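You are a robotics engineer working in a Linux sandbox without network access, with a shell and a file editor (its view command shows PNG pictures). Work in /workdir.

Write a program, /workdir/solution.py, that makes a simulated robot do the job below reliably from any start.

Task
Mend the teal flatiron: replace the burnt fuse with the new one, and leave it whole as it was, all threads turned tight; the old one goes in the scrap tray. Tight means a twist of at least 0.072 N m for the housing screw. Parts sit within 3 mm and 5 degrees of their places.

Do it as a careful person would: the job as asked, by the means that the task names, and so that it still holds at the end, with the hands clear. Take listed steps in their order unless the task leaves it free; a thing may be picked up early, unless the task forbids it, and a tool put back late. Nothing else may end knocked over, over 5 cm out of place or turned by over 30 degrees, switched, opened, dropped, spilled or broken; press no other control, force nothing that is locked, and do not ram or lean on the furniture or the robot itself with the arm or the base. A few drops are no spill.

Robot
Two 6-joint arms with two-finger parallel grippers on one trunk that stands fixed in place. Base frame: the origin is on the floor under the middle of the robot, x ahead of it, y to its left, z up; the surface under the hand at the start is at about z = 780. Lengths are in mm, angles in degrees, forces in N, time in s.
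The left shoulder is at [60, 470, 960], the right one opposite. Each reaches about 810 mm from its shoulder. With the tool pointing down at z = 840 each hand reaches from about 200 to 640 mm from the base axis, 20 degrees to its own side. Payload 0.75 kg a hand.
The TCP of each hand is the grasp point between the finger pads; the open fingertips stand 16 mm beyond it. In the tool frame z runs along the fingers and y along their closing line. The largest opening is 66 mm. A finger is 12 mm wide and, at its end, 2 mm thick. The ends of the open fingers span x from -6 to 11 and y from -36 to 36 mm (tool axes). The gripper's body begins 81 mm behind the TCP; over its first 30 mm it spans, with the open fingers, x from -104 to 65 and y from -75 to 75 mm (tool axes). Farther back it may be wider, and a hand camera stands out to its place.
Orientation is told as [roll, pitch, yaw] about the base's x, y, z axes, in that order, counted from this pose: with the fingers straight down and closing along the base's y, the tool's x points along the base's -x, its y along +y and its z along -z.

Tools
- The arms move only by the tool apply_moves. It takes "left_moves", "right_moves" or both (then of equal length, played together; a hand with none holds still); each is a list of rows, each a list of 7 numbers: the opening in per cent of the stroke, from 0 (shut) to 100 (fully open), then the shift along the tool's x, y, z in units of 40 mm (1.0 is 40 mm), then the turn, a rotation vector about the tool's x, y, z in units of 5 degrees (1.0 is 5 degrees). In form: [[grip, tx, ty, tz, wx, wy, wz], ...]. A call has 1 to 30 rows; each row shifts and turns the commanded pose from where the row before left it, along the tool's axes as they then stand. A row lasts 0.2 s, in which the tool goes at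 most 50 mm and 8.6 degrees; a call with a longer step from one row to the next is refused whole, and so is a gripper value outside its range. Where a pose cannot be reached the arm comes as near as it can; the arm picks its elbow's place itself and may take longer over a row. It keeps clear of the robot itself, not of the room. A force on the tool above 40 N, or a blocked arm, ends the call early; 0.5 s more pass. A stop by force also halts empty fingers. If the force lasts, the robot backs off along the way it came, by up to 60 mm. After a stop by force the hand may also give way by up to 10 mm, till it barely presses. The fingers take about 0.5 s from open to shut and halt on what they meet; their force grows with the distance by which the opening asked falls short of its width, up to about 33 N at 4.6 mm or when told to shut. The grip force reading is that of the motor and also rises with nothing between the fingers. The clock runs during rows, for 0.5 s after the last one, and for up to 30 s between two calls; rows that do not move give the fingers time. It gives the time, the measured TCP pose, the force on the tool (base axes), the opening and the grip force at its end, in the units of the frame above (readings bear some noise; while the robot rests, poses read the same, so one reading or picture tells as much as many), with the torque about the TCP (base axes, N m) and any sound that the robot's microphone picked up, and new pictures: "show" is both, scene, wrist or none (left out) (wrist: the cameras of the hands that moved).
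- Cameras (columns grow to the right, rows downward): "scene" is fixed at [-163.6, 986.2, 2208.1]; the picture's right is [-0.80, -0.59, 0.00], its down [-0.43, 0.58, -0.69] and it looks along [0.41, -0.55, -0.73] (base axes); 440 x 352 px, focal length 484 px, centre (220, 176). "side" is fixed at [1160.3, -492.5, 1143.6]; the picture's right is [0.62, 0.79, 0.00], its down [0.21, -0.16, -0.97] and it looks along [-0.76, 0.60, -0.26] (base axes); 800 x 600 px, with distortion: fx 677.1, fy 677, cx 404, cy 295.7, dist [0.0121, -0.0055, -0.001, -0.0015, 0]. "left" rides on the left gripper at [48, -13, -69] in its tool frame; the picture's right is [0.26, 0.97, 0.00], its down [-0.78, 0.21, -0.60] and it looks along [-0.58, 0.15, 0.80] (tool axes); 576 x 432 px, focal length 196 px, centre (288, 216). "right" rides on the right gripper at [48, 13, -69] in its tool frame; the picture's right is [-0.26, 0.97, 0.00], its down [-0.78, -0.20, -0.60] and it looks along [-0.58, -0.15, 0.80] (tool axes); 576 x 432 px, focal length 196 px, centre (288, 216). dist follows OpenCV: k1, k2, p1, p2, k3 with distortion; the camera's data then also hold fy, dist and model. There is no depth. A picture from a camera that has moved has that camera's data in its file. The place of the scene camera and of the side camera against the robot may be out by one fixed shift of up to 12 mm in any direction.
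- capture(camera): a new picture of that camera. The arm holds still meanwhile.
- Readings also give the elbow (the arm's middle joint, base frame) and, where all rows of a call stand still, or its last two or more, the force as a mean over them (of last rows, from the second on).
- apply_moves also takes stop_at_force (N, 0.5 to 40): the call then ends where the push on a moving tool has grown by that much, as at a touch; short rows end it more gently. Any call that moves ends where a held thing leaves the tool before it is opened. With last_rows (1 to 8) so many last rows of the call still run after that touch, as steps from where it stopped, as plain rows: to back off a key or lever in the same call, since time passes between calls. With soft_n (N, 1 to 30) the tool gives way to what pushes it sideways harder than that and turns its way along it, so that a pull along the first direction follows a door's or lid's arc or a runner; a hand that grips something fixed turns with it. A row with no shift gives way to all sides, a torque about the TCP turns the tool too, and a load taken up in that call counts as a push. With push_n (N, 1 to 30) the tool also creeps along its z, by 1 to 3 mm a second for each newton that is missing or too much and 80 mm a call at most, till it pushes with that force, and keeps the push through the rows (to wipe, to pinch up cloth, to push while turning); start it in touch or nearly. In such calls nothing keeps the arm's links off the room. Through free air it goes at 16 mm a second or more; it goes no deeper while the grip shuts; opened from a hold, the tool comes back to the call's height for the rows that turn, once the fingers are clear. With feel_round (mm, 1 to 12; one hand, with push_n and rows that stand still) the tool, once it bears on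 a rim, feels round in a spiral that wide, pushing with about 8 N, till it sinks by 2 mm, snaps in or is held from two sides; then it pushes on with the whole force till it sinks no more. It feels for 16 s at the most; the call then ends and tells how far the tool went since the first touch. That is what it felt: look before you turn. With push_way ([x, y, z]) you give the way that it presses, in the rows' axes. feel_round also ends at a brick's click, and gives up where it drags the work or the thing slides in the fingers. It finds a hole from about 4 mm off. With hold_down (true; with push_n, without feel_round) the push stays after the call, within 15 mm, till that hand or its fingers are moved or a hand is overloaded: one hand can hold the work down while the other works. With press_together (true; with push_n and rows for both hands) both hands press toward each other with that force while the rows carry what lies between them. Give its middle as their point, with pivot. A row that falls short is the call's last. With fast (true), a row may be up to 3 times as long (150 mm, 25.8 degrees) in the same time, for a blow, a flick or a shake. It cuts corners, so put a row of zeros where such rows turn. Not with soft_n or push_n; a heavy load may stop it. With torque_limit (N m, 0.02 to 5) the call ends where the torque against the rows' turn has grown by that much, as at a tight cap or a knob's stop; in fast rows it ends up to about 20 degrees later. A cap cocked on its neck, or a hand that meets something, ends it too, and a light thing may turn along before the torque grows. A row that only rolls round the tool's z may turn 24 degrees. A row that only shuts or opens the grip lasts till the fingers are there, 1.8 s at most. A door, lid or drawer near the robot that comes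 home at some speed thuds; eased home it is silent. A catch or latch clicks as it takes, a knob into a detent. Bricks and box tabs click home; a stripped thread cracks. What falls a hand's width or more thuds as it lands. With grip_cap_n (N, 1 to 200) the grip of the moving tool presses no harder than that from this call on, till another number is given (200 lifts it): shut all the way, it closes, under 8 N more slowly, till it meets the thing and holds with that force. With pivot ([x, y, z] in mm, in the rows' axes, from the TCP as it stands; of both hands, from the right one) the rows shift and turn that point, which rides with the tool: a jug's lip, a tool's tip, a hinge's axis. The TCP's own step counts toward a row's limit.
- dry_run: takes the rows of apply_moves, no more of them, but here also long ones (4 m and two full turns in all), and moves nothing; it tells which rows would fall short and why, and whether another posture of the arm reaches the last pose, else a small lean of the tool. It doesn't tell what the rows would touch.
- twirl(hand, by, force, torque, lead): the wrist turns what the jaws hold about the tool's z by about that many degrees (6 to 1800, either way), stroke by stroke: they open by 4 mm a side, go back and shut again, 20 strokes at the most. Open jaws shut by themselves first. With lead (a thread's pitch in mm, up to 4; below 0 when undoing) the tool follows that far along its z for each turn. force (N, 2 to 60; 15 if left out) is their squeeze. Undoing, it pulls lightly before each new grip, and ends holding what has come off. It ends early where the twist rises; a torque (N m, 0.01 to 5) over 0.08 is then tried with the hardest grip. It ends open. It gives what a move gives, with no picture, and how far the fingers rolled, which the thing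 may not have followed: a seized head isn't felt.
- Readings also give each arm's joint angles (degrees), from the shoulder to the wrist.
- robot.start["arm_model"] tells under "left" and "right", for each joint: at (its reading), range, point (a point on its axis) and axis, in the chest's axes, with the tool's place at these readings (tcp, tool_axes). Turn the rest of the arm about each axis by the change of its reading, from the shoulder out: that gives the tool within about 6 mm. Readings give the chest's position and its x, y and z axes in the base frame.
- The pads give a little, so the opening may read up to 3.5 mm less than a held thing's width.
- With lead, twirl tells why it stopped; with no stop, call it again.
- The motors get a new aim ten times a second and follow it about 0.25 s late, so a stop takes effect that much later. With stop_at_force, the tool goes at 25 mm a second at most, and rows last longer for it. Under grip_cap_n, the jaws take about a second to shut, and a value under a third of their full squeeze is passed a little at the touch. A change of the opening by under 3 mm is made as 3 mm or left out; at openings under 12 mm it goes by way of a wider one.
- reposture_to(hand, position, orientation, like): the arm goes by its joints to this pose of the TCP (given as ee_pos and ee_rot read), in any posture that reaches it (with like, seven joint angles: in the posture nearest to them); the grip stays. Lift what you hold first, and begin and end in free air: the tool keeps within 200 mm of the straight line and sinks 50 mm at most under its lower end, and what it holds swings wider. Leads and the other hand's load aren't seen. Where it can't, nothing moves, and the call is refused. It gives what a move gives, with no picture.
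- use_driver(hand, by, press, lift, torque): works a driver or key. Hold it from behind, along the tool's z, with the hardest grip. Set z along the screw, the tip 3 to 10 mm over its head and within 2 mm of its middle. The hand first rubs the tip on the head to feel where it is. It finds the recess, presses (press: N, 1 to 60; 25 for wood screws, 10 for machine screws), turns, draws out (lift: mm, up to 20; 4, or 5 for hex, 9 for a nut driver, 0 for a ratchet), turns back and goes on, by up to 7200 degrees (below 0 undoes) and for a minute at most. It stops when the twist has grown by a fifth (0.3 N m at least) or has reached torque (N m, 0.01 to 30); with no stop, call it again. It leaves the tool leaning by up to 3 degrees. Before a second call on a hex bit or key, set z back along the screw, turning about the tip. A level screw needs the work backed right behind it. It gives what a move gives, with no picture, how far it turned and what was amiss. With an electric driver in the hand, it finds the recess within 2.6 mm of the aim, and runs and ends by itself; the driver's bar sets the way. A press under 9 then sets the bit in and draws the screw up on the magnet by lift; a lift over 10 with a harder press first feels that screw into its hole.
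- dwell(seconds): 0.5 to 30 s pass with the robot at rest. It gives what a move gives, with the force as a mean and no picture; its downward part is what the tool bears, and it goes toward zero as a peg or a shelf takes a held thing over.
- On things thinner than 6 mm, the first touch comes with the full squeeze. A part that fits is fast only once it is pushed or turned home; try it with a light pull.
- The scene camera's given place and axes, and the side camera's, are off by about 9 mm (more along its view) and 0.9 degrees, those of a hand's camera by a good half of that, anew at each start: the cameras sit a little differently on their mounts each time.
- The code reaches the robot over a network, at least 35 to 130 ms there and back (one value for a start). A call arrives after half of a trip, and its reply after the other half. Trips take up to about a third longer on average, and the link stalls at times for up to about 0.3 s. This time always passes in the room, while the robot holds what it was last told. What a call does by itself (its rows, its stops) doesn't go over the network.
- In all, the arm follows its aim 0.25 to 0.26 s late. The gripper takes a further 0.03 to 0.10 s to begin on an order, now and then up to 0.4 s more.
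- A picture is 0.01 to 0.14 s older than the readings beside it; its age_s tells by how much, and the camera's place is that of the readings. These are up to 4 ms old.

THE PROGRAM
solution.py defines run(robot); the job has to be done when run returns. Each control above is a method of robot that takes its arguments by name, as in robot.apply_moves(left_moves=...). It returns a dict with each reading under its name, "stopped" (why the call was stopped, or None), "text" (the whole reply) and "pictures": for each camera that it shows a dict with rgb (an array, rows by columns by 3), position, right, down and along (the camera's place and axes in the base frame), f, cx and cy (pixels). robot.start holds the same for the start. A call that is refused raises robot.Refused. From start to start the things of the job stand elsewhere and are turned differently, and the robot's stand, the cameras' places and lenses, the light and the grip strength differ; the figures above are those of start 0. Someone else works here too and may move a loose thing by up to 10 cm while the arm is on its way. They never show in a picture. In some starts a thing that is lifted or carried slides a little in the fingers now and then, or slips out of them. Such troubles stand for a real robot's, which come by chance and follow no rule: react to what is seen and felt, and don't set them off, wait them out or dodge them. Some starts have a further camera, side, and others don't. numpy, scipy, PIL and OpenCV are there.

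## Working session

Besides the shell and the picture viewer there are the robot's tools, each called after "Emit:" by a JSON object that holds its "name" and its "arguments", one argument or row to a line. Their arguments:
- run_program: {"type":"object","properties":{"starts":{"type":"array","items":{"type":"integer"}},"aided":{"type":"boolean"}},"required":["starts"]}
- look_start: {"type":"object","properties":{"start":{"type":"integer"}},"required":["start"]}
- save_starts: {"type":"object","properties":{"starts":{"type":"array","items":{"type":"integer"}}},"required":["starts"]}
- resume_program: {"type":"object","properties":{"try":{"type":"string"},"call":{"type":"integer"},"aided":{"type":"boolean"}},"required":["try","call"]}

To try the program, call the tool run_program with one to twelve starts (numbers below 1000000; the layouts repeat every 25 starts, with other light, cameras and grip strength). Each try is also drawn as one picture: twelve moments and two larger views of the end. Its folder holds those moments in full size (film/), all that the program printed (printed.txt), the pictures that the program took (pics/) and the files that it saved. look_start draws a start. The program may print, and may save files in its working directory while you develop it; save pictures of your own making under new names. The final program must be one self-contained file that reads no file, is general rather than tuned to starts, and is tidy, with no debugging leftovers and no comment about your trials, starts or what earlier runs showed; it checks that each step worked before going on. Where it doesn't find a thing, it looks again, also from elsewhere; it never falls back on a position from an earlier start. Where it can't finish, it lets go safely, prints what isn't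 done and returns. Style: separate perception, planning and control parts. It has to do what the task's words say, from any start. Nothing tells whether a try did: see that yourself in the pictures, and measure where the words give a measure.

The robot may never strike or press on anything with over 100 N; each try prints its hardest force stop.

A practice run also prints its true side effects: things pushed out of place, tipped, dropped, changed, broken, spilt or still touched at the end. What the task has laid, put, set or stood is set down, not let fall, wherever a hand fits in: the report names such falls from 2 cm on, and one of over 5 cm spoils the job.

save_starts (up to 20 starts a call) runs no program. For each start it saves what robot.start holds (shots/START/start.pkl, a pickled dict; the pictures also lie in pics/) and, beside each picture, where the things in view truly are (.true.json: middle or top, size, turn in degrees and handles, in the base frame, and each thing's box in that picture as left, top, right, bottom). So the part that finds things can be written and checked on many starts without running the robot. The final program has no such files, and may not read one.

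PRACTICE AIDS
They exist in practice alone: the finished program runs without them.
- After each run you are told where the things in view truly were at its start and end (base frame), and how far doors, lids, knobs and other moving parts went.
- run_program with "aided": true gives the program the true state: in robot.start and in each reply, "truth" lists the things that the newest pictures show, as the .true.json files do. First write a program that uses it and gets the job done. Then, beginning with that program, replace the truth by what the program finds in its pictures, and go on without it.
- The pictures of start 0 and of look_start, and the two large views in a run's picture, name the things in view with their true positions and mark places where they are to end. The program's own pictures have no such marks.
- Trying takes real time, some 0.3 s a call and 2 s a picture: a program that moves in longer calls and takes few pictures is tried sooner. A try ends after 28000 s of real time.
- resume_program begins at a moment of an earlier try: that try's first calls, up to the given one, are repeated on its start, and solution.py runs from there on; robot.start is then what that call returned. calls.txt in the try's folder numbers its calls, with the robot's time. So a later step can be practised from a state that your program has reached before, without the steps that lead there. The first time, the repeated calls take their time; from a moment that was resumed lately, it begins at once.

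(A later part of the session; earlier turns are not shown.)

View /workdir/v/a.png

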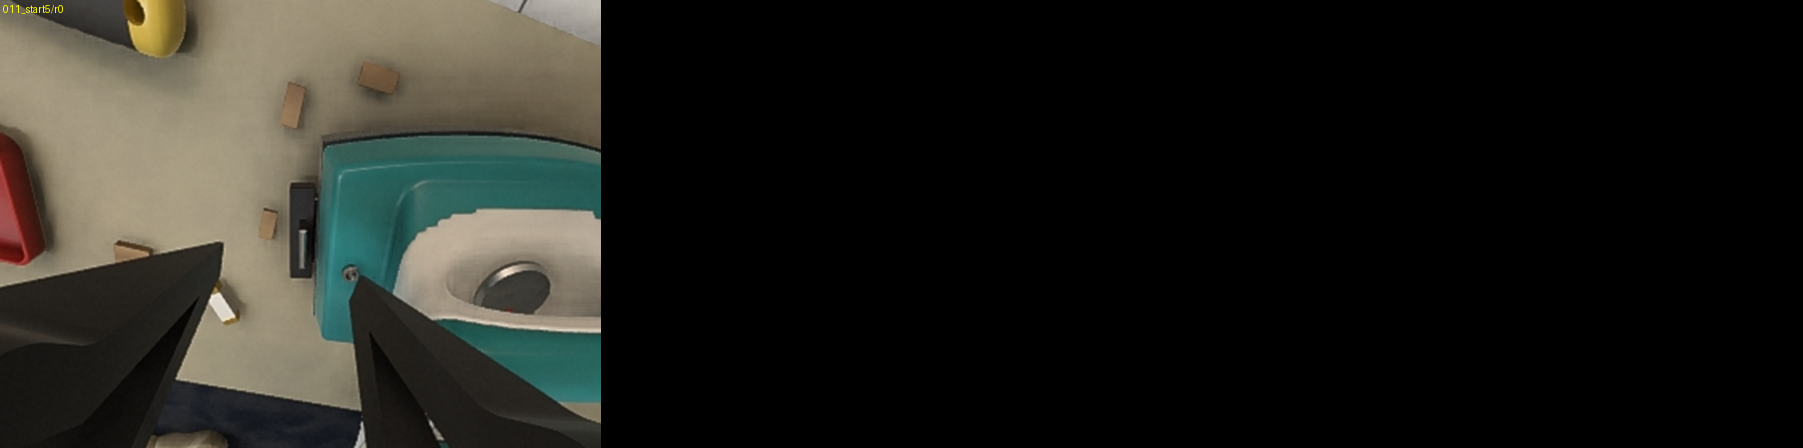

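```bash
cd /workdir && ls -la . src dev data runs && wc -l src/* dev/*
```

```text
.:
total 68
drwxr-xr-x 11 agent agent  4096 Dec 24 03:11 .
drwxr-xr-x 22 root  root   4096 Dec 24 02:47 ..
drwxr-xr-x  2 agent agent  4096 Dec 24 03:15 __pycache__
drwxr-xr-x  2 agent agent  4096 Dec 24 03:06 data
drwxr-xr-x  2 agent agent  4096 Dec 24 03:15 dev
drwxr-xr-x  2 agent agent  4096 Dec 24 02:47 pics
drwxr-xr-x 15 agent agent  4096 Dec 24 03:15 runs
drwxr-xr-x 27 agent agent  4096 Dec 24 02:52 shots
-rw-r--r--  1 agent agent 18762 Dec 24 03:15 solution.py
drwxr-xr-x  2 agent agent  4096 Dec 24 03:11 src
drwxr-xr-x  3 agent agent  4096 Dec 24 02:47 start0
drwxr-xr-x  2 agent agent  4096 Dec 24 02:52 v

data:
total 45328
drwxr-xr-x  2 agent agent     4096 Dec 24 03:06 .
drwxr-xr-x 11 agent agent     4096 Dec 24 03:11 ..
-rw-r--r--  1 agent agent 46405308 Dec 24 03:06 s5_whole.pkl

dev:
total 112
drwxr-xr-x  2 agent agent 4096 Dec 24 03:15 .
drwxr-xr-x 11 agent agent 4096 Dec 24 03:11 ..
-rw-r--r--  1 agent agent  598 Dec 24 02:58 an2.py
-rw-r--r--  1 agent agent  693 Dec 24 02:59 an3.py
-rw-r--r--  1 agent agent  623 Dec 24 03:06 an4.py
-rw-r--r--  1 agent agent 1898 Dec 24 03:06 an5.py
-rw-r--r--  1 agent agent 1139 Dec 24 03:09 an6.py
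-rw-r--r--  1 agent agent  711 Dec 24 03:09 an7.py
-rw-r--r--  1 agent agent 2882 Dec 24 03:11 cal5.py
-rw-r--r--  1 agent agent 1018 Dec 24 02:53 e1.py
-rw-r--r--  1 agent agent 1142 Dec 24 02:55 e2.py
-rw-r--r--  1 agent agent  970 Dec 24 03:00 e3.py
-rw-r--r--  1 agent agent 1856 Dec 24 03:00 e4.py
-rw-r--r--  1 agent agent 1793 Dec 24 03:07 e5.py
-rw-r--r--  1 agent agent 1745 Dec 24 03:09 e6.py
-rw-r--r--  1 agent agent  601 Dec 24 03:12 e7.py
-rw-r--r--  1 agent agent  639 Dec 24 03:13 e8.py
-rw-r--r--  1 agent agent  914 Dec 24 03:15 e9.py
-rw-r--r--  1 agent agent  932 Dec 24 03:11 fitcal.py
-rw-r--r--  1 agent agent 1093 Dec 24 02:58 kin.py
-rwxr-xr-x  1 agent agent   48 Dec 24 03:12 last.sh
-rwxr-xr-x  1 agent agent  153 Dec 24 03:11 mk.sh
-rwxr-xr-x  1 agent agent  987 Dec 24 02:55 mont.py
-rw-r--r--  1 agent agent 7797 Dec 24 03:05 sfm.py
-rw-r--r--  1 agent agent 1189 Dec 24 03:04 vt.py
-rw-r--r--  1 agent agent 2167 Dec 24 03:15 x2.py
-rw-r--r--  1 agent agent 2764 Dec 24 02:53 xlib.py

runs:
total 60
drwxr-xr-x 15 agent agent 4096 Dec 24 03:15 .
drwxr-xr-x 11 agent agent 4096 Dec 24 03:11 ..
drwxr-xr-x  4 agent agent 4096 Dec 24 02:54 003_start2
drwxr-xr-x  4 agent agent 4096 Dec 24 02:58 004_start17
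drwxr-xr-x  4 agent agent 4096 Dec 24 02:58 004_start22
drwxr-xr-x  4 agent agent 4096 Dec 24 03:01 005_start5
drwxr-xr-x  4 agent agent 4096 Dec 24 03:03 006_start5
drwxr-xr-x  4 agent agent 4096 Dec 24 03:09 007_start19
drwxr-xr-x  4 agent agent 4096 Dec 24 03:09 007_start22
drwxr-xr-x  4 agent agent 4096 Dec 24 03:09 007_start5
drwxr-xr-x  4 agent agent 4096 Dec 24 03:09 007_start8
drwxr-xr-x  4 agent agent 4096 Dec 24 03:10 008_start5
drwxr-xr-x  4 agent agent 4096 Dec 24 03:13 009_start5
drwxr-xr-x  4 agent agent 4096 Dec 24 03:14 010_start5
drwxr-xr-x  4 agent agent 4096 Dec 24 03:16 011_start5

src:
total 28
drwxr-xr-x  2 agent agent 4096 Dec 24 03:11 .
drwxr-xr-x 11 agent agent 4096 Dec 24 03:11 ..
-rw-r--r--  1 agent agent 4724 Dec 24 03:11 a_geometry.py
-rw-r--r--  1 agent agent 1681 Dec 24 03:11 b_calib.py
-rw-r--r--  1 agent agent 6394 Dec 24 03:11 d_control.py
  122 src/a_geometry.py
   43 src/b_calib.py
  127 src/d_control.py
   13 dev/an2.py
   11 dev/an3.py
   10 dev/an4.py
   30 dev/an5.py
   25 dev/an6.py
   12 dev/an7.py
    3 dev/cal5.py
   30 dev/e1.py
   18 dev/e2.py
   21 dev/e3.py
   39 dev/e4.py
   30 dev/e5.py
   27 dev/e6.py
   13 dev/e7.py
   15 dev/e8.py
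   19 dev/e9.py
   15 dev/fitcal.py
   26 dev/kin.py
    2 dev/last.sh
    2 dev/mk.sh
   24 dev/mont.py
  134 dev/sfm.py
   24 dev/vt.py
   38 dev/x2.py
   52 dev/xlib.py
  925 total
```

```bash
cd /workdir && cat src/a_geometry.py src/b_calib.py src/d_control.py dev/x2.py dev/cal5.py dev/mk.sh dev/last.sh
```

```text
import itertools

import numpy as np
import cv2
from scipy.spatial.transform import Rotation

UP = np.array([0.0, 0.0, 1.0])
TOOL_DOWN = np.diag([-1.0, 1.0, -1.0])


def unit(v):
    return v / (np.linalg.norm(v, axis=-1, keepdims=True) + 1e-12)


def turn(vector):
    """Rotation matrix of a rotation vector given in degrees."""
    return cv2.Rodrigues(np.radians(np.asarray(vector, float)))[0]


def turn_of(matrix):
    """Rotation vector, in degrees, of a rotation matrix."""
    return Rotation.from_matrix(matrix[:3, :3]).as_rotvec(degrees=True)


def frame(position=(0, 0, 0), rotation=None):
    pose = np.eye(4)
    pose[:3, 3] = position
    if rotation is not None:
        pose[:3, :3] = rotation
    return pose


def inverse(pose):
    return frame(-pose[:3, :3].T @ pose[:3, 3], pose[:3, :3].T)


def apply(pose, points):
    return np.asarray(points, float) @ pose[:3, :3].T + pose[:3, 3]


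def shifted(pose, shift):
    return frame(shift) @ pose


def raised(pose, height):
    return shifted(pose, (0, 0, height))


def blend(a, b, share):
    """The pose that lies the given share of the way from a to b."""
    return frame(a[:3, 3] + share * (b[:3, 3] - a[:3, 3]),
                 a[:3, :3] @ turn(share * turn_of(a[:3, :3].T @ b[:3, :3])))


def offset(a, b):
    """Shift (mm) and turn (degrees) that lead from pose a to pose b, in base axes."""
    return np.r_[b[:3, 3] - a[:3, 3], turn_of(b[:3, :3] @ a[:3, :3].T)]


def heading(pose):
    return float(np.degrees(np.arctan2(pose[1, 0], pose[0, 0])))


def wrap(angle, period=360.0):
    return (angle + period / 2) % period - period / 2


def pose_of_reading(position, roll_pitch_yaw):
    return frame(position, Rotation.from_euler("xyz", roll_pitch_yaw, degrees=True).as_matrix() @ TOOL_DOWN)


class Chain:
    """Kinematics of one arm. Joints in degrees: swing, shoulder, elbow, twist, wrist, roll."""

    USED = [0, 1, 3, 4, 5, 6]
    FLANGE = np.array([[0.0, 0.0, 1.0], [0.0, 1.0, 0.0], [-1.0, 0.0, 0.0]])

    def __init__(self, model, chest):
        points = np.array(model["point"]) + chest
        mirror = np.sign(model["axis"][0][2])
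        self.signs = np.array([mirror, 1, 1, mirror, 1, mirror])
        self.shoulder = points[1]
        self.upper = np.linalg.norm(points[3] - points[1])
        self.fore = np.linalg.norm(points[5] - points[3])
        self.hand = np.linalg.norm(np.array(model["tcp"]) + chest - points[5])
        self.crank = 90 - model["at"][1] - np.degrees(np.arcsin((points[3] - points[1])[2] / self.upper))
        limits = np.sort(np.array(model["range"])[self.USED] * self.signs[:, None], axis=1)
        self.low, self.high = limits[:, 0], limits[:, 1]

    def joints_of(self, angles):
        return np.array(angles)[self.USED] * self.signs

    def forward(self, q, jacobian=False):
        """Tool pose, and if wanted its motion (mm, degrees) for one degree of each joint."""
        swing = turn([0, 0, q[0]])
        elbow = self.shoulder + swing @ turn([0, q[1] + self.crank, 0])[:, 2] * self.upper
        fore = swing @ turn([0, q[1] + q[2] - 90, 0])
        wrist = elbow + fore[:, 0] * self.fore
        hand = fore @ turn([q[3], 0, 0]) @ turn([0, q[4], 0])
        pose = frame(wrist + hand[:, 0] * self.hand, hand @ turn([q[5], 0, 0]) @ self.FLANGE)
        if not jacobian:
            return pose
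        axes = np.array([UP, swing[:, 1], swing[:, 1], fore[:, 0], hand[:, 1], hand[:, 0]])
        arms = pose[:3, 3] - np.array([self.shoulder, self.shoulder, elbow, wrist, wrist, wrist])
        return pose, np.vstack([np.radians(np.cross(axes, arms)).T, axes.T])

    def stretch(self, pose):
        """Distance of the wrist from the shoulder when the tool has this pose."""
        return np.linalg.norm(pose[:3, 3] - pose[:3, 2] * self.hand - self.shoulder)

    def solve(self, pose):
        """Elbow-up joints for a pose; the arm is fully stretched if the pose is too far."""
        wrist = pose[:3, 3] - pose[:3, 2] * self.hand - self.shoulder
        span = np.linalg.norm(wrist)
        bend = np.arccos(np.clip((span ** 2 - self.upper ** 2 - self.fore ** 2) / (2 * self.upper * self.fore), -1, 1))
        rise = np.arcsin(wrist[2] / span) + np.arctan2(self.fore * np.sin(bend), self.upper + self.fore * np.cos(bend))
        q = np.array([np.degrees(np.arctan2(wrist[1], wrist[0])), 90 - np.degrees(rise) - self.crank,
                      np.degrees(bend) + self.crank, 0, 0, 0])
        rest = (turn([0, 0, q[0]]) @ turn([0, q[1] + q[2] - 90, 0])).T @ pose[:3, :3] @ self.FLANGE.T
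        q[3:] = np.degrees([np.arctan2(rest[1, 0], -rest[2, 0]), np.arccos(np.clip(rest[0, 0], -1, 1)),
                            np.arctan2(rest[0, 1], rest[0, 2])])
        return q


class Calibration:
    """Maps an arm's joint readings to the true poses of its tool and camera.

    Values: joint offsets (6), sag of four joints under gravity (4), shift (3) and tilt (2) of the
    arm's foot, shift (3) and turn (3) of the camera on its mount.
    """

    SPREAD = np.array([2.0] * 3 + [2.5] * 3 + [0.4] * 4 + [6.0] * 3 + [0.7] * 2 + [3.0] * 3 + [0.4] * 3)

    def __init__(self, chain, mount):
        self.chain = chain
        self.mount = mount
        self.values = np.zeros(len(self.SPREAD))

    def _errors(self, q, values):
        errors = values[:6].copy()
        errors[1:5] += values[6:10] * self.chain.forward(q, True)[1][2, 1:5] / np.radians(500.0)
        return errors

    def _foot(self, values):
        pivot = self.chain.shoulder
        return frame(pivot + values[10:13], turn([values[13], values[14], 0])) @ frame(-pivot)

    def camera_in_tool(self, values=None):
        values = self.values if values is None else values
        return frame(values[15:18], turn(values[18:21])) @ self.mount

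    def tool(self, q, values=None):
        values = self.values if values is None else values
        return self._foot(values) @ self.chain.forward(q + self._errors(q, values))

    def camera(self, q, values=None):
        return self.tool(q, values) @ self.camera_in_tool(values)

    def stretch(self, pose):
        return self.chain.stretch(inverse(self._foot(self.values)) @ pose)

    def joints(self, pose):
        """The joint readings at which the tool truly has this pose."""
        true = self.chain.solve(inverse(self._foot(self.values)) @ pose)
        return true - self._errors(true - self.values[:6], self.values)


class Arm:
    """One arm, moved in true poses, with the joints' friction made up for."""

    LEAD_FORWARD = np.array([0.15, 0.1, 0.3, 0.1, 0.1, 0.2])
    LEAD_BACK = np.array([-0.15, -0.3, -0.5, -0.15, -0.3, -0.2])
    SHOULDER_LOAD = -1.9
    STRAIGHTEST = 4.0

    def __init__(self, robot, side):
        self.robot, self.side = robot, side
        start = robot.start
        self.chain = Chain(start["arm_model"][side], np.array(start["chest position"]).round())
        self.take(start)
        picture = start["pictures"][side]
        axes = np.array([picture["right"], picture["down"], picture["along"]]).T
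        camera = frame(picture["position"], Rotation.from_matrix(axes).as_matrix())
        self.calibration = Calibration(self.chain, inverse(self.read_pose) @ camera)
        self.command = self.q.copy()
        self.leads = np.array([self.LEAD_FORWARD, self.LEAD_BACK])
        self.opening = min(self.gap, 66.0)

    def take(self, reply):
        """Keeps the readings of a reply."""
        self.reply = reply
        self.read_pose = pose_of_reading(reply[self.side + "_ee_pos"], reply[self.side + "_ee_rot"])
        q = self.chain.joints_of(reply[self.side + "_joint angles"])
        pose, jacobian = self.chain.forward(q, True)
        weights = np.array([0.4, 0.4, 0.4, 1, 1, 1])
        system = np.vstack([jacobian * weights[:, None], np.eye(6)])
        self.q = q + np.linalg.lstsq(system, np.r_[offset(pose, self.read_pose) * weights, np.zeros(6)], rcond=None)[0]
        self.force = np.array(reply.get(self.side + "_mean force", reply[self.side + "_force"]))
        self.gap = reply[self.side + "_finger_gap"]

    @property
    def pose(self):
        return self.calibration.tool(self.q)

    def lead(self, q, direction):
        """How far each command has to run ahead of its joint to move it in the given direction."""
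        lead = np.where(direction > 0, self.leads[0], self.leads[1])
        if direction[1] < 0:
            lead[1] += self.SHOULDER_LOAD * np.hypot(*(self.chain.forward(q)[:2, 3] - self.chain.shoulder[:2])) / 500
        return lead

    def resync(self):
        """Makes the robot's commanded pose the one kept here."""
        self.command = self.q + np.clip(self.command - self.q, self.lead(self.q, -np.ones(6)), self.leads[0])
        pose = self.chain.forward(self.command)
        angles = Rotation.from_matrix(pose[:3, :3] @ TOOL_DOWN).as_euler("xyz", degrees=True)
        self.take(self.robot.reposture_to(hand=self.side, position=pose[:3, 3].tolist(), orientation=angles.tolist(),
                                          like=self.reply[self.side + "_joint angles"]))

    def play(self, commands, rest=1, **options):
        """Sends joint commands, one a row. Returns why the robot stopped early, or None."""
        rows, poses = [], []
        last = self.chain.forward(self.command)
        for command in commands:
            command = command.copy()
            command[2] = max(command[2], self.chain.crank + self.STRAIGHTEST)
            pose = self.chain.forward(command)
            gap = offset(last, pose)
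            pieces = int(max(np.linalg.norm(gap[:3]) / 48, np.linalg.norm(gap[3:]) / 8.4)) + 1
            poses += [blend(last, pose, (i + 1) / pieces) for i in range(pieces)]
            last = pose
        last = self.chain.forward(self.command)
        for pose in poses + [poses[-1] if poses else last] * rest:
            step = inverse(last) @ pose
            rows.append([self.opening / 0.66] + np.r_[step[:3, 3] / 40, turn_of(step) / 5].round(7).tolist())
            last = pose
        if poses:
            self.command = command
        for first in range(0, len(rows), 30):
            self.take(self.robot.apply_moves(**{self.side + "_moves": rows[first:first + 30]}, **options))
            if self.reply["stopped"]:
                self.command = self.q.copy()
                return self.reply["stopped"]
        return None

    def follow(self, poses, rest=1, **options):
        """Moves through true poses, one a row."""
        commands, lead, turned_at = [], self.command - self.q, self.q.copy()
        for pose in poses:
            q = self.calibration.joints(pose)
            moving = np.abs(q - turned_at) > 0.06
            lead = np.where(moving, self.lead(q, q - turned_at), lead)
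            turned_at = np.where(moving, q, turned_at)
            commands.append(q + lead)
        return self.play(commands, rest, **options)

    def line(self, target, step=25.0, rest=1, **options):
        """Moves straight to a true pose, by so many mm a row."""
        start = self.pose
        gap = offset(start, target)
        count = int(max(np.linalg.norm(gap[:3]) / step, np.linalg.norm(gap[3:]) / 7.0)) + 1
        return self.follow([blend(start, target, (i + 1) / count) for i in range(count)], rest, **options)

    def settle(self, target, tolerance=(0.6, 0.6, 1.5), tries=6):
        """Corrects the pose until the readings show it within the tolerance (mm along x, y, z)."""
        scale = 1 / np.r_[tolerance, 0.9, 0.9, 0.6]
        for _ in range(tries):
            error = offset(self.pose, target)
            if np.abs(error * scale).max() < 1:
                return True
            jacobian = self.chain.forward(self.q, True)[1] * scale[:, None]
            best = None
            for used in itertools.product((False, True), repeat=6):
                used = np.array(used)
                change = np.zeros(6)
                change[used] = np.linalg.lstsq(jacobian[:, used], error * scale, rcond=None)[0]
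                cost = (np.sum((jacobian @ change - error * scale) ** 2)
                        + np.sum((jacobian[:, used] * self.JUMP[used]) ** 2) * 0.5)
                if used.any() and (best is None or cost < best[0]):
                    best = cost, change, used
            _, change, used = best
            wanted = self.q + change + self.lead(self.q, change)
            further = self.command + change * 0.7
            command = np.where(change > 0, np.maximum(wanted, further), np.minimum(wanted, further))
            self.play([np.where(used, command, self.command)])
        return np.abs(offset(self.pose, target) * scale).max() < 1

    JUMP = np.array([0.04, 0.1, 0.15, 0.12, 0.12, 0.15])

    def grip(self, opening, rest=2, **options):
        self.opening = opening
        return self.play([], rest, **options)

import pickle, builtins
np.set_printoptions(precision=1,suppress=True,linewidth=200)
_logf=open('log.txt','w')
def log(*a): builtins.print(*a,file=_logf,flush=True)
MOVES=[]
_play=Arm.play
def _logged(self,commands,rest=1,**o):
    q0,c0=self.q.copy(),self.command.copy(); r=_play(self,commands,rest,**o)
    MOVES.append((self.side,q0,c0,[c.copy() for c in commands],self.q.copy(),self.command.copy(),self.force.copy(),r)); pickle.dump(MOVES,open('moves.pkl','wb'))
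    return r
Arm.play=_logged
def P(p,rpy=(0,0,0)): return pose_of_reading(p,rpy)
def rep(A,tag,T=None):
    o=A.reply
    log(tag,'t',o['time_s'],A.pose[:3,3],'' if T is None else offset(T,A.pose),'F',A.force,'T',o[A.side+'_ft_torque'],'gap',A.gap,o[A.side+'_finger_force'],o['stopped'] or '',[l for l in o['text'].split('\n') if not l.startswith(('left','right','chest','time_s'))] or '')
def go(A,T,tag='go',settle=False,**k):
    assert A.calibration.stretch(T)<604.5,(tag,A.calibration.stretch(T))
    A.line(T,**k); rep(A,tag,T)
    if settle: n=len(MOVES); A.settle(T); rep(A,tag+' settled %d'%(len(MOVES)-n),T)
def shot(A,name,cam=None):
    cam=cam or A.side
    o=A.robot.capture(camera=cam)
    d={'pic':o['pictures'][cam],'truth':o.get('truth'),'reading':{k:v for k,v in A.reply.items() if k!='pictures'},'q':A.q.copy(),'side':cam,'cam':A.calibration.camera(A.q),'tool':A.pose,'gap':A.gap}
    pickle.dump(d,open(name+'.pkl','wb')); cv2.imwrite(name+'.png',d['pic']['rgb'][...,::-1])
    return o.get('truth')
def tr(truth,*names):
    for t in truth or []:
        if any(n in t['name'] for n in names): log('   truth',t['name'],t.get('centre'),t['size'],t['yaw'],t.get('tilt'),t.get('foot_top_z'))
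def arms(robot):
    if 'arm_model' not in robot.start: robot.start['arm_model']=MODEL
    st=robot.start; out=[]
    for s in('left','right'):
        if s not in st.get('pictures',{}): st.setdefault('pictures',{})[s]=robot.capture(camera=s)['pictures'][s]
        A=Arm(robot,s); A.calibration.mount=np.array(CAL[s][0]); A.calibration.values=np.array(CAL[s][1]); out.append(A)
    return out
def down(A,T,tag='down',f=7,step=3):
    r=A.line(T,step=step,stop_at_force=f); rep(A,tag,T)

CAL={'left': ([[0.25526019748959305, -0.7750667311076416, -0.5780257727019523, 48.2889196206348], [0.9668723486859092, 0.20443384074252877, 0.1528550493305736, -12.511940345443776], [-0.00030483465631685175, -0.5978949465327279, 0.8015744132558492, -69.95363886649466], [0.0, 0.0, 0.0, 1.0]], [0.01089772875297561, 0.257905168253001, 0.31672968259134016, -0.019152211820771585, 0.23450552839669767, -0.3764857455475817, 0.08485863943880201, -0.08635192602168974, -0.17045622540805, -0.0341971955313538, 4.764680536724378, -0.5132611740571528, 4.071327738813361, 0.029920983885837873, 0.36123647961265803, 1.1434077037745574, 3.2807760839903097, 4.172311718488005, -0.4406610107529225, -0.002122858899972706, -0.009619619853044001]), 'right': ([[-0.2563815408486183, -0.7748398829191966, -0.5778335931302837, 47.7780970274103], [0.9665748227753507, -0.20631057042901432, -0.15221386436870493, 12.5623695211968], [-0.0012718053656299731, -0.597544227958919, 0.8018349444518439, -68.8210020012225], [0.0, 0.0, 0.0, 1.0]], [1.1608616257577267, -0.03816403621789059, -0.4346742328153397, -3.3130178319875783, -2.1445971606738348, -2.083712949193652, 0.10618022531197324, -0.12555824513596314, -0.05972897700376397, 0.004420229352611372, -5.988726818075465, 0.11246793900385828, 0.9211809084999604, 0.10310564536841374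, 0.9522921946763169, 2.4639418423795685, 1.212985941188922, -1.714679567703269, 0.5813891160819524, 0.3704354311366252, -0.053343074277291784])}
MODEL={'left': {'at': [49.41, 1.4, 0.0, 82.69, 0.04, 96.49, 49.34], 'range': [[-175.0, 175.0], [-104.0, 70.0], [0.0, 0.0], [2.0, 178.0], [-175.0, 175.0], [-105.0, 126.0], [-175.0, 175.0]], 'point': [[60.0, 470.0, -48.1], [60.0, 470.0, 0.0], [60.0, 470.0, 0.0], [103.5, 419.2, 298.5], [232.9, 268.1, 319.0], [297.7, 192.6, 329.3], [296.9, 193.4, 224.6]], 'axis': [[0.0, 0.0, -1.0], [0.7594, 0.6506, 0.0], [0.0, 0.0, 0.0], [0.7594, 0.6506, 0.0], [-0.6472, 0.7554, -0.1029], [0.7595, 0.6506, -0.0007], [0.0071, -0.0073, 0.9999]], 'slides': [False, False, False, False, False, False, False], 'tcp': [296.3, 194.1, 129.6], 'tool_axes': [[-1.0, 0.0005, 0.0064], [0.0005, 1.0, 0.0073], [-0.0064, 0.0073, -1.0]]}, 'right': {'at': [52.42, 19.53, 0.0, 65.57, 0.05, 95.65, 52.27], 'range': [[-175.0, 175.0], [-104.0, 70.0], [0.0, 0.0], [2.0, 178.0], [-175.0, 175.0], [-105.0, 126.0], [-175.0, 175.0]], 'point': [[60.0, -470.0, -48.1], [60.0, -470.0, 0.0], [60.0, -470.0, 0.0], [155.4, -346.0, 262.8], [276.9, -188.1, 279.9], [337.7, -109.2, 288.5], [336.8, -110.2, 183.7]], 'axis': [[0.0, 0.0, 1.0], [-0.7925, 0.6099, 0.0], [0.0, 0.0, 0.0], [-0.7925, 0.6099, 0.0], [0.6077, 0.7896, 0.0854], [-0.7925, 0.6099, 0.0008], [-0.0086, -0.0099, -0.9999]], 'slides': [False, False, False, False, False, False, False], 'tcp': [336.1, -111.2, 88.7], 'tool_axes': [[-1.0, -0.0018, 0.0079], [-0.0018, 1.0, -0.0099], [-0.0078, -0.0099, -0.9999]]}}
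#!/bin/bash
cd /workdir; cat src/a_geometry.py src/b_calib.py src/d_control.py dev/x2.py dev/cal5.py $1 > solution.py; python3 -m py_compile solution.py
#!/bin/bash
cd /workdir; ls -d runs/* | tail -1
```

```bash
cd /workdir && cat dev/e7.py dev/e8.py dev/e9.py dev/vt.py dev/mont.py; cat runs/010_start5/calls.txt | tail -40; cat runs/010_start5/log.txt; ls runs/010_start5
```

```text
def run(robot):
    L,R=arms(robot); L.resync(); R.resync()
    go(R,P([250,-300,1040]))
    go(L,P([355,187,980],[0,0,-90]),settle=True)
    L.grip(40)
    go(L,P([355,187,905],[0,0,-90]),settle=True); shot(L,'n0')
    go(L,P([355,187,876],[0,0,-90]),step=5,settle=True); shot(L,'n1')
    L.grip(0,grip_cap_n=20); rep(L,'grip'); tr(shot(L,'n2'),'needle','housing')
    for k in range(1,7):
        go(L,P([355,187,876+k*3],[0,0,-90]),'up',step=1.5)
    tr(shot(L,'n3'),'needle','housing')
    go(L,P([355,187,955],[0,0,-90]),'up',step=5)
    tr(shot(L,'n4'),'needle','housing'); shot(L,'n4s','side')
def run(robot):
    L,R=arms(robot); L.resync(); R.resync()
    go(R,P([250,-300,1040]))
    Y=[0,0,0]
    go(L,P([355,10,960],Y)); L.grip(40)
    go(L,P([355,0,925],Y),settle=True); shot(L,'h0')
    go(L,P([355,0,893],Y),step=5,settle=True); shot(L,'h1')
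    L.grip(0,grip_cap_n=25); rep(L,'grip'); tr(shot(L,'h2'),'heel','housing')
    for k in range(1,7):
        go(L,P([355,0,893+k*3],Y),'up',step=1.5)
        if L.force[2]<-20: break
    tr(shot(L,'h3'),'heel','housing'); shot(L,'h3s','side')
    if L.force[2]>-10:
        go(L,P([355,0,945],Y),'up',step=5)
        tr(shot(L,'h4'),'heel','housing','screw'); shot(L,'h4s','side')
def run(robot):
    L,R=arms(robot); L.opening=0; L.resync()
    Y=[0,0,0]
    go(L,P([380,0,950],Y)); go(L,P([470,80,940],Y)); go(L,P([520,150,900],Y)); go(L,P([520,150,875],Y),step=5,settle=True)
    down(L,P([520,150,855],Y))
    L.grip(20); L.grip(40); go(L,P([520,150,930],Y),step=8);  tr(shot(L,'p0'),'heel')
    go(L,P([400,100,970],Y))
    go(L,P([355,20,930],Y)); tr(shot(L,'r0'),'screw')
    go(L,P([355,0,920],[15,0,60])); tr(shot(L,'r1'),'screw')
    go(L,P([355,-30,880],[20,0,80])); tr(shot(L,'r2'),'screw')
    go(L,P([355,0,960],[0,0,0]))
    go(L,P([300,50,960],[0,-15,0]))
    go(L,P([310,20,890],[0,-20,0])); tr(shot(L,'r3'),'screw')
    go(L,P([300,50,960],[0,-15,0]))
    go(L,P([355,215,970],[0,0,0]))
    go(L,P([350,225,885],[0,-30,0])); tr(shot(L,'r4'),'screw')
    go(L,P([355,215,920],[0,0,-90]))
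    L.grip(20)
    go(L,P([355,216,880],[0,0,-90]),settle=True); tr(shot(L,'r5'),'screw')
import numpy as np, pickle, cv2, glob, sys
sys.path.insert(0,'/workdir/dev')
from xlib import R_rpy, rpy_R
from scipy.spatial.transform import Rotation as Rot
def load(f):
    d=pickle.load(open(f,'rb')); p=d['pic']
    R=np.array([p['right'],p['down'],p['along']]).T; u,_,v=np.linalg.svd(R)
    d['R']=u@v; d['c']=np.array(p['position'],float); d['rgb']=p['rgb']; d['name']=f.split('/')[-1][:-4]
    return d
def proj(X,R,c,f=196.):
    Y=(np.asarray(X,float)-c)@R
    return Y[...,:2]/Y[...,2:]*f+[288,216],Y[...,2]
def draw(im,X,R,c,col=(255,0,255),s=1,r=1):
    u,z=proj(X,R,c)
    for a,b in zip(u,z):
        if b>5 and abs(a).max()<5000: cv2.circle(im,(int(round(a[0]*s*8)),int(round(a[1]*s*8))),int(r*8),col,-1,cv2.LINE_AA,3)
def seg(a,b,n=60): return np.linspace(a,b,n)
def circ(c,r,n=24):
    t=np.linspace(0,2*np.pi,n,endpoint=False); return np.array(c)+r*np.c_[np.cos(t),np.sin(t),0*t]
def mont(ims,cols,out):
    h=max(i.shape[0] for i in ims);w=max(i.shape[1] for i in ims)
    M=np.zeros((h*((len(ims)+cols-1)//cols),w*cols,3),np.uint8)
    for k,i in enumerate(ims): M[h*(k//cols):h*(k//cols)+i.shape[0],w*(k%cols):w*(k%cols)+i.shape[1]]=i
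    cv2.imwrite(out,M[...,::-1])
#!/usr/bin/env python3
"""mont.py out scale cols [rot] [crop=l,t,r,b] files..."""
import sys
from PIL import Image, ImageDraw
out,scale,cols=sys.argv[1],float(sys.argv[2]),int(sys.argv[3]); a=sys.argv[4:]
rot=False;crop=None;gam=1
while a[0]=='rot' or a[0].startswith('crop=') or a[0].startswith('gam='):
    if a[0]=='rot': rot=True
    elif a[0].startswith('gam='): gam=float(a[0][4:])
    else: crop=tuple(map(int,a[0][5:].split(',')))
    a=a[1:]
ims=[]
for f in a:
    im=Image.open(f).convert('RGB')
    if crop: im=im.crop(crop)
    if rot: im=im.rotate(180)
    if gam!=1: im=im.point(lambda v:255*(v/255)**gam)
    im=im.resize((int(im.width*scale),int(im.height*scale)),Image.LANCZOS)
    ImageDraw.Draw(im).text((3,3),'/'.join(f.split('/')[-2:])[:-4],fill=(255,255,0))
    ims.append(im)
w=max(i.width for i in ims);h=max(i.height for i in ims)
M=Image.new('RGB',(w*cols,h*((len(ims)+cols-1)//cols)))
for k,i in enumerate(ims): M.paste(i,(w*(k%cols),h*(k//cols)))
M.save(out)
1 0.8 s reposture_to
2 1.6 s reposture_to
3 4.2 s apply_moves
4 7.0 s apply_moves
5 8.2 s apply_moves
6 9.6 s apply_moves
7 10.6 s apply_moves
8 11.6 s apply_moves
9 11.7 s capture
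10 13.9 s apply_moves
11 14.9 s apply_moves
12 15.9 s apply_moves
13 16.9 s apply_moves
14 17.9 s apply_moves
15 18.9 s apply_moves
16 19.9 s apply_moves
17 20.0 s capture
18 21.8 s apply_moves
19 21.9 s capture
20 24.3 s apply_moves
21 26.3 s apply_moves
22 27.9 s apply_moves
23 29.7 s apply_moves
24 31.5 s apply_moves
25 33.1 s apply_moves
26 33.1 s capture
27 33.3 s capture
28 35.7 s apply_moves
29 35.8 s capture
30 35.9 s capture
go t 4.2 [ 249.2 -299.2 1038.4] [-0.8  0.8 -1.6 -0.3  0.2  0.2] F [3.3 2.7 1.4] T [0.07, -0.05, -0.04] gap 66.1 0.0  
go t 7.0 [357.    9.8 953.5] [ 2.  -0.2 -6.5  0.7  0.5  0.3] F [-3.8  6.6 -2.3] T [-0.1, -0.04, -0.01] gap 66.1 0.0  
go t 9.6 [354.6   1.2 913.2] [ -0.4   1.2 -11.8   1.1   0.6   0.1] F [ 0.8 -2.6  1.2] T [0.1, 0.04, 0.03] gap 40.0 0.0  
go settled 2 t 11.6 [354.6   0.3 923.5] [-0.4  0.3 -1.5  0.2  0.1  0.1] F [ 0.1 -0.7 -1.9] T [-0.03, -0.03, -0.01] gap 40.0 0.2  
go t 13.9 [352.1   0.7 885.3] [-2.9  0.7 -7.7  0.9  0.5 -0.2] F [ 1.8 -1.5  2.2] T [0.08, 0.08, 0.05] gap 40.0 0.0  
go settled 6 t 19.9 [355.9   1.  887.3] [ 0.9  1.  -5.7  0.1 -0.  -0.2] F [-2.4  1.6 -0.4] T [-0.04, 0.0, 0.02] gap 40.0 0.1  
grip t 21.8 [355.4   0.8 884.9]  F [ 0.9 -1.7  3.9] T [0.14, 0.05, 0.01] gap 13.4 20.1  
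   truth teal housing [354.0, 134.0, 874.0] [247.0, 119.0, 105.0] 90.0 0 [821.0, 927.0]
   truth housing screw [355.0, 215.0, 850.0] [9.0, 9.0, 15.0] 90.0 0 [843.0, 858.0]
   truth white heel rest [354.0, 18.0, 856.0] [47.0, 90.0, 85.0] 90.0 0 [813.0, 898.0]
up t 24.3 [354.9   1.8 890.8] [-0.1  1.8 -5.2  0.4  0.2  0.3] F [-1.5  0.7 -1.5] T [-0.09, -0.01, 0.0] gap 13.4 20.6  ['heard: pop']
up t 26.3 [354.7   0.7 896.2] [-0.3  0.7 -2.8  0.5 -0.  -0.2] F [-0.1  1.2 -2.5] T [0.11, -0.06, 0.01] gap 13.4 19.9  
up t 27.9 [354.6   0.6 898.8] [-0.4  0.6 -3.2  0.4  0.1 -0.1] F [ 3.5 -5.5 -0.7] T [0.14, 0.06, 0.0] gap 13.4 20.7  
up t 29.7 [355.4   0.9 902. ] [ 0.4  0.9 -3.   0.3  0.3  0.1] F [ 1.4 -2.5 -1.8] T [0.03, -0.05, -0.01] gap 13.4 20.7  
up t 31.5 [354.9   1.  906. ] [-0.1  1.  -2.   0.4  0.2  0.3] F [ 1.7 -4.2 -1.3] T [0.02, 0.09, 0.01] gap 13.4 19.9  
up t 33.1 [354.6   0.8 906.5] [-0.4  0.8 -4.5  0.3  0.2 -0. ] F [ 1.4 -2.1 -2.3] T [-0.1, -0.08, -0.04] gap 13.4 20.5  
   truth teal housing [354.0, 135.0, 874.0] [247.0, 119.0, 105.0] 90.0 0 [821.0, 927.0]
   truth housing screw [355.0, 216.0, 850.0] [9.0, 9.0, 15.0] 90.0 0 [843.0, 858.0]
   truth white heel rest [353.0, 18.0, 877.0] [47.0, 90.0, 85.0] 90.0 0 [834.0, 920.0]
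up t 35.7 [354.   -0.1 941.4] [-1.  -0.1 -3.6  0.3  0.3 -0.2] F [-0.5  0.8 -3. ] T [-0.08, -0.12, 0.01] gap 13.4 20.6  
   truth teal housing [354.0, 135.0, 874.0] [247.0, 119.0, 105.0] 90.0 0 [821.0, 927.0]
   truth housing screw [355.0, 216.0, 850.0] [9.0, 9.0, 15.0] 90.0 0 [843.0, 858.0]
   truth white heel rest [352.0, 17.0, 912.0] [47.0, 90.0, 85.0] 90.0 0 [870.0, 955.0]
   truth cross screwdriver [300.0, -150.0, 808.0] [204.0, 34.0, 31.0] -90.0 1 [792.0, 823.0]
calls.txt
film
film.png
h0.pkl
h0.png
h1.pkl
h1.png
h2.pkl
h2.png
h3.pkl
h3.png
h3s.pkl
h3s.png
h4.pkl
h4.png
h4s.pkl
h4s.png
log.txt
moves.pkl
pics
printed.txt
solution.py
```

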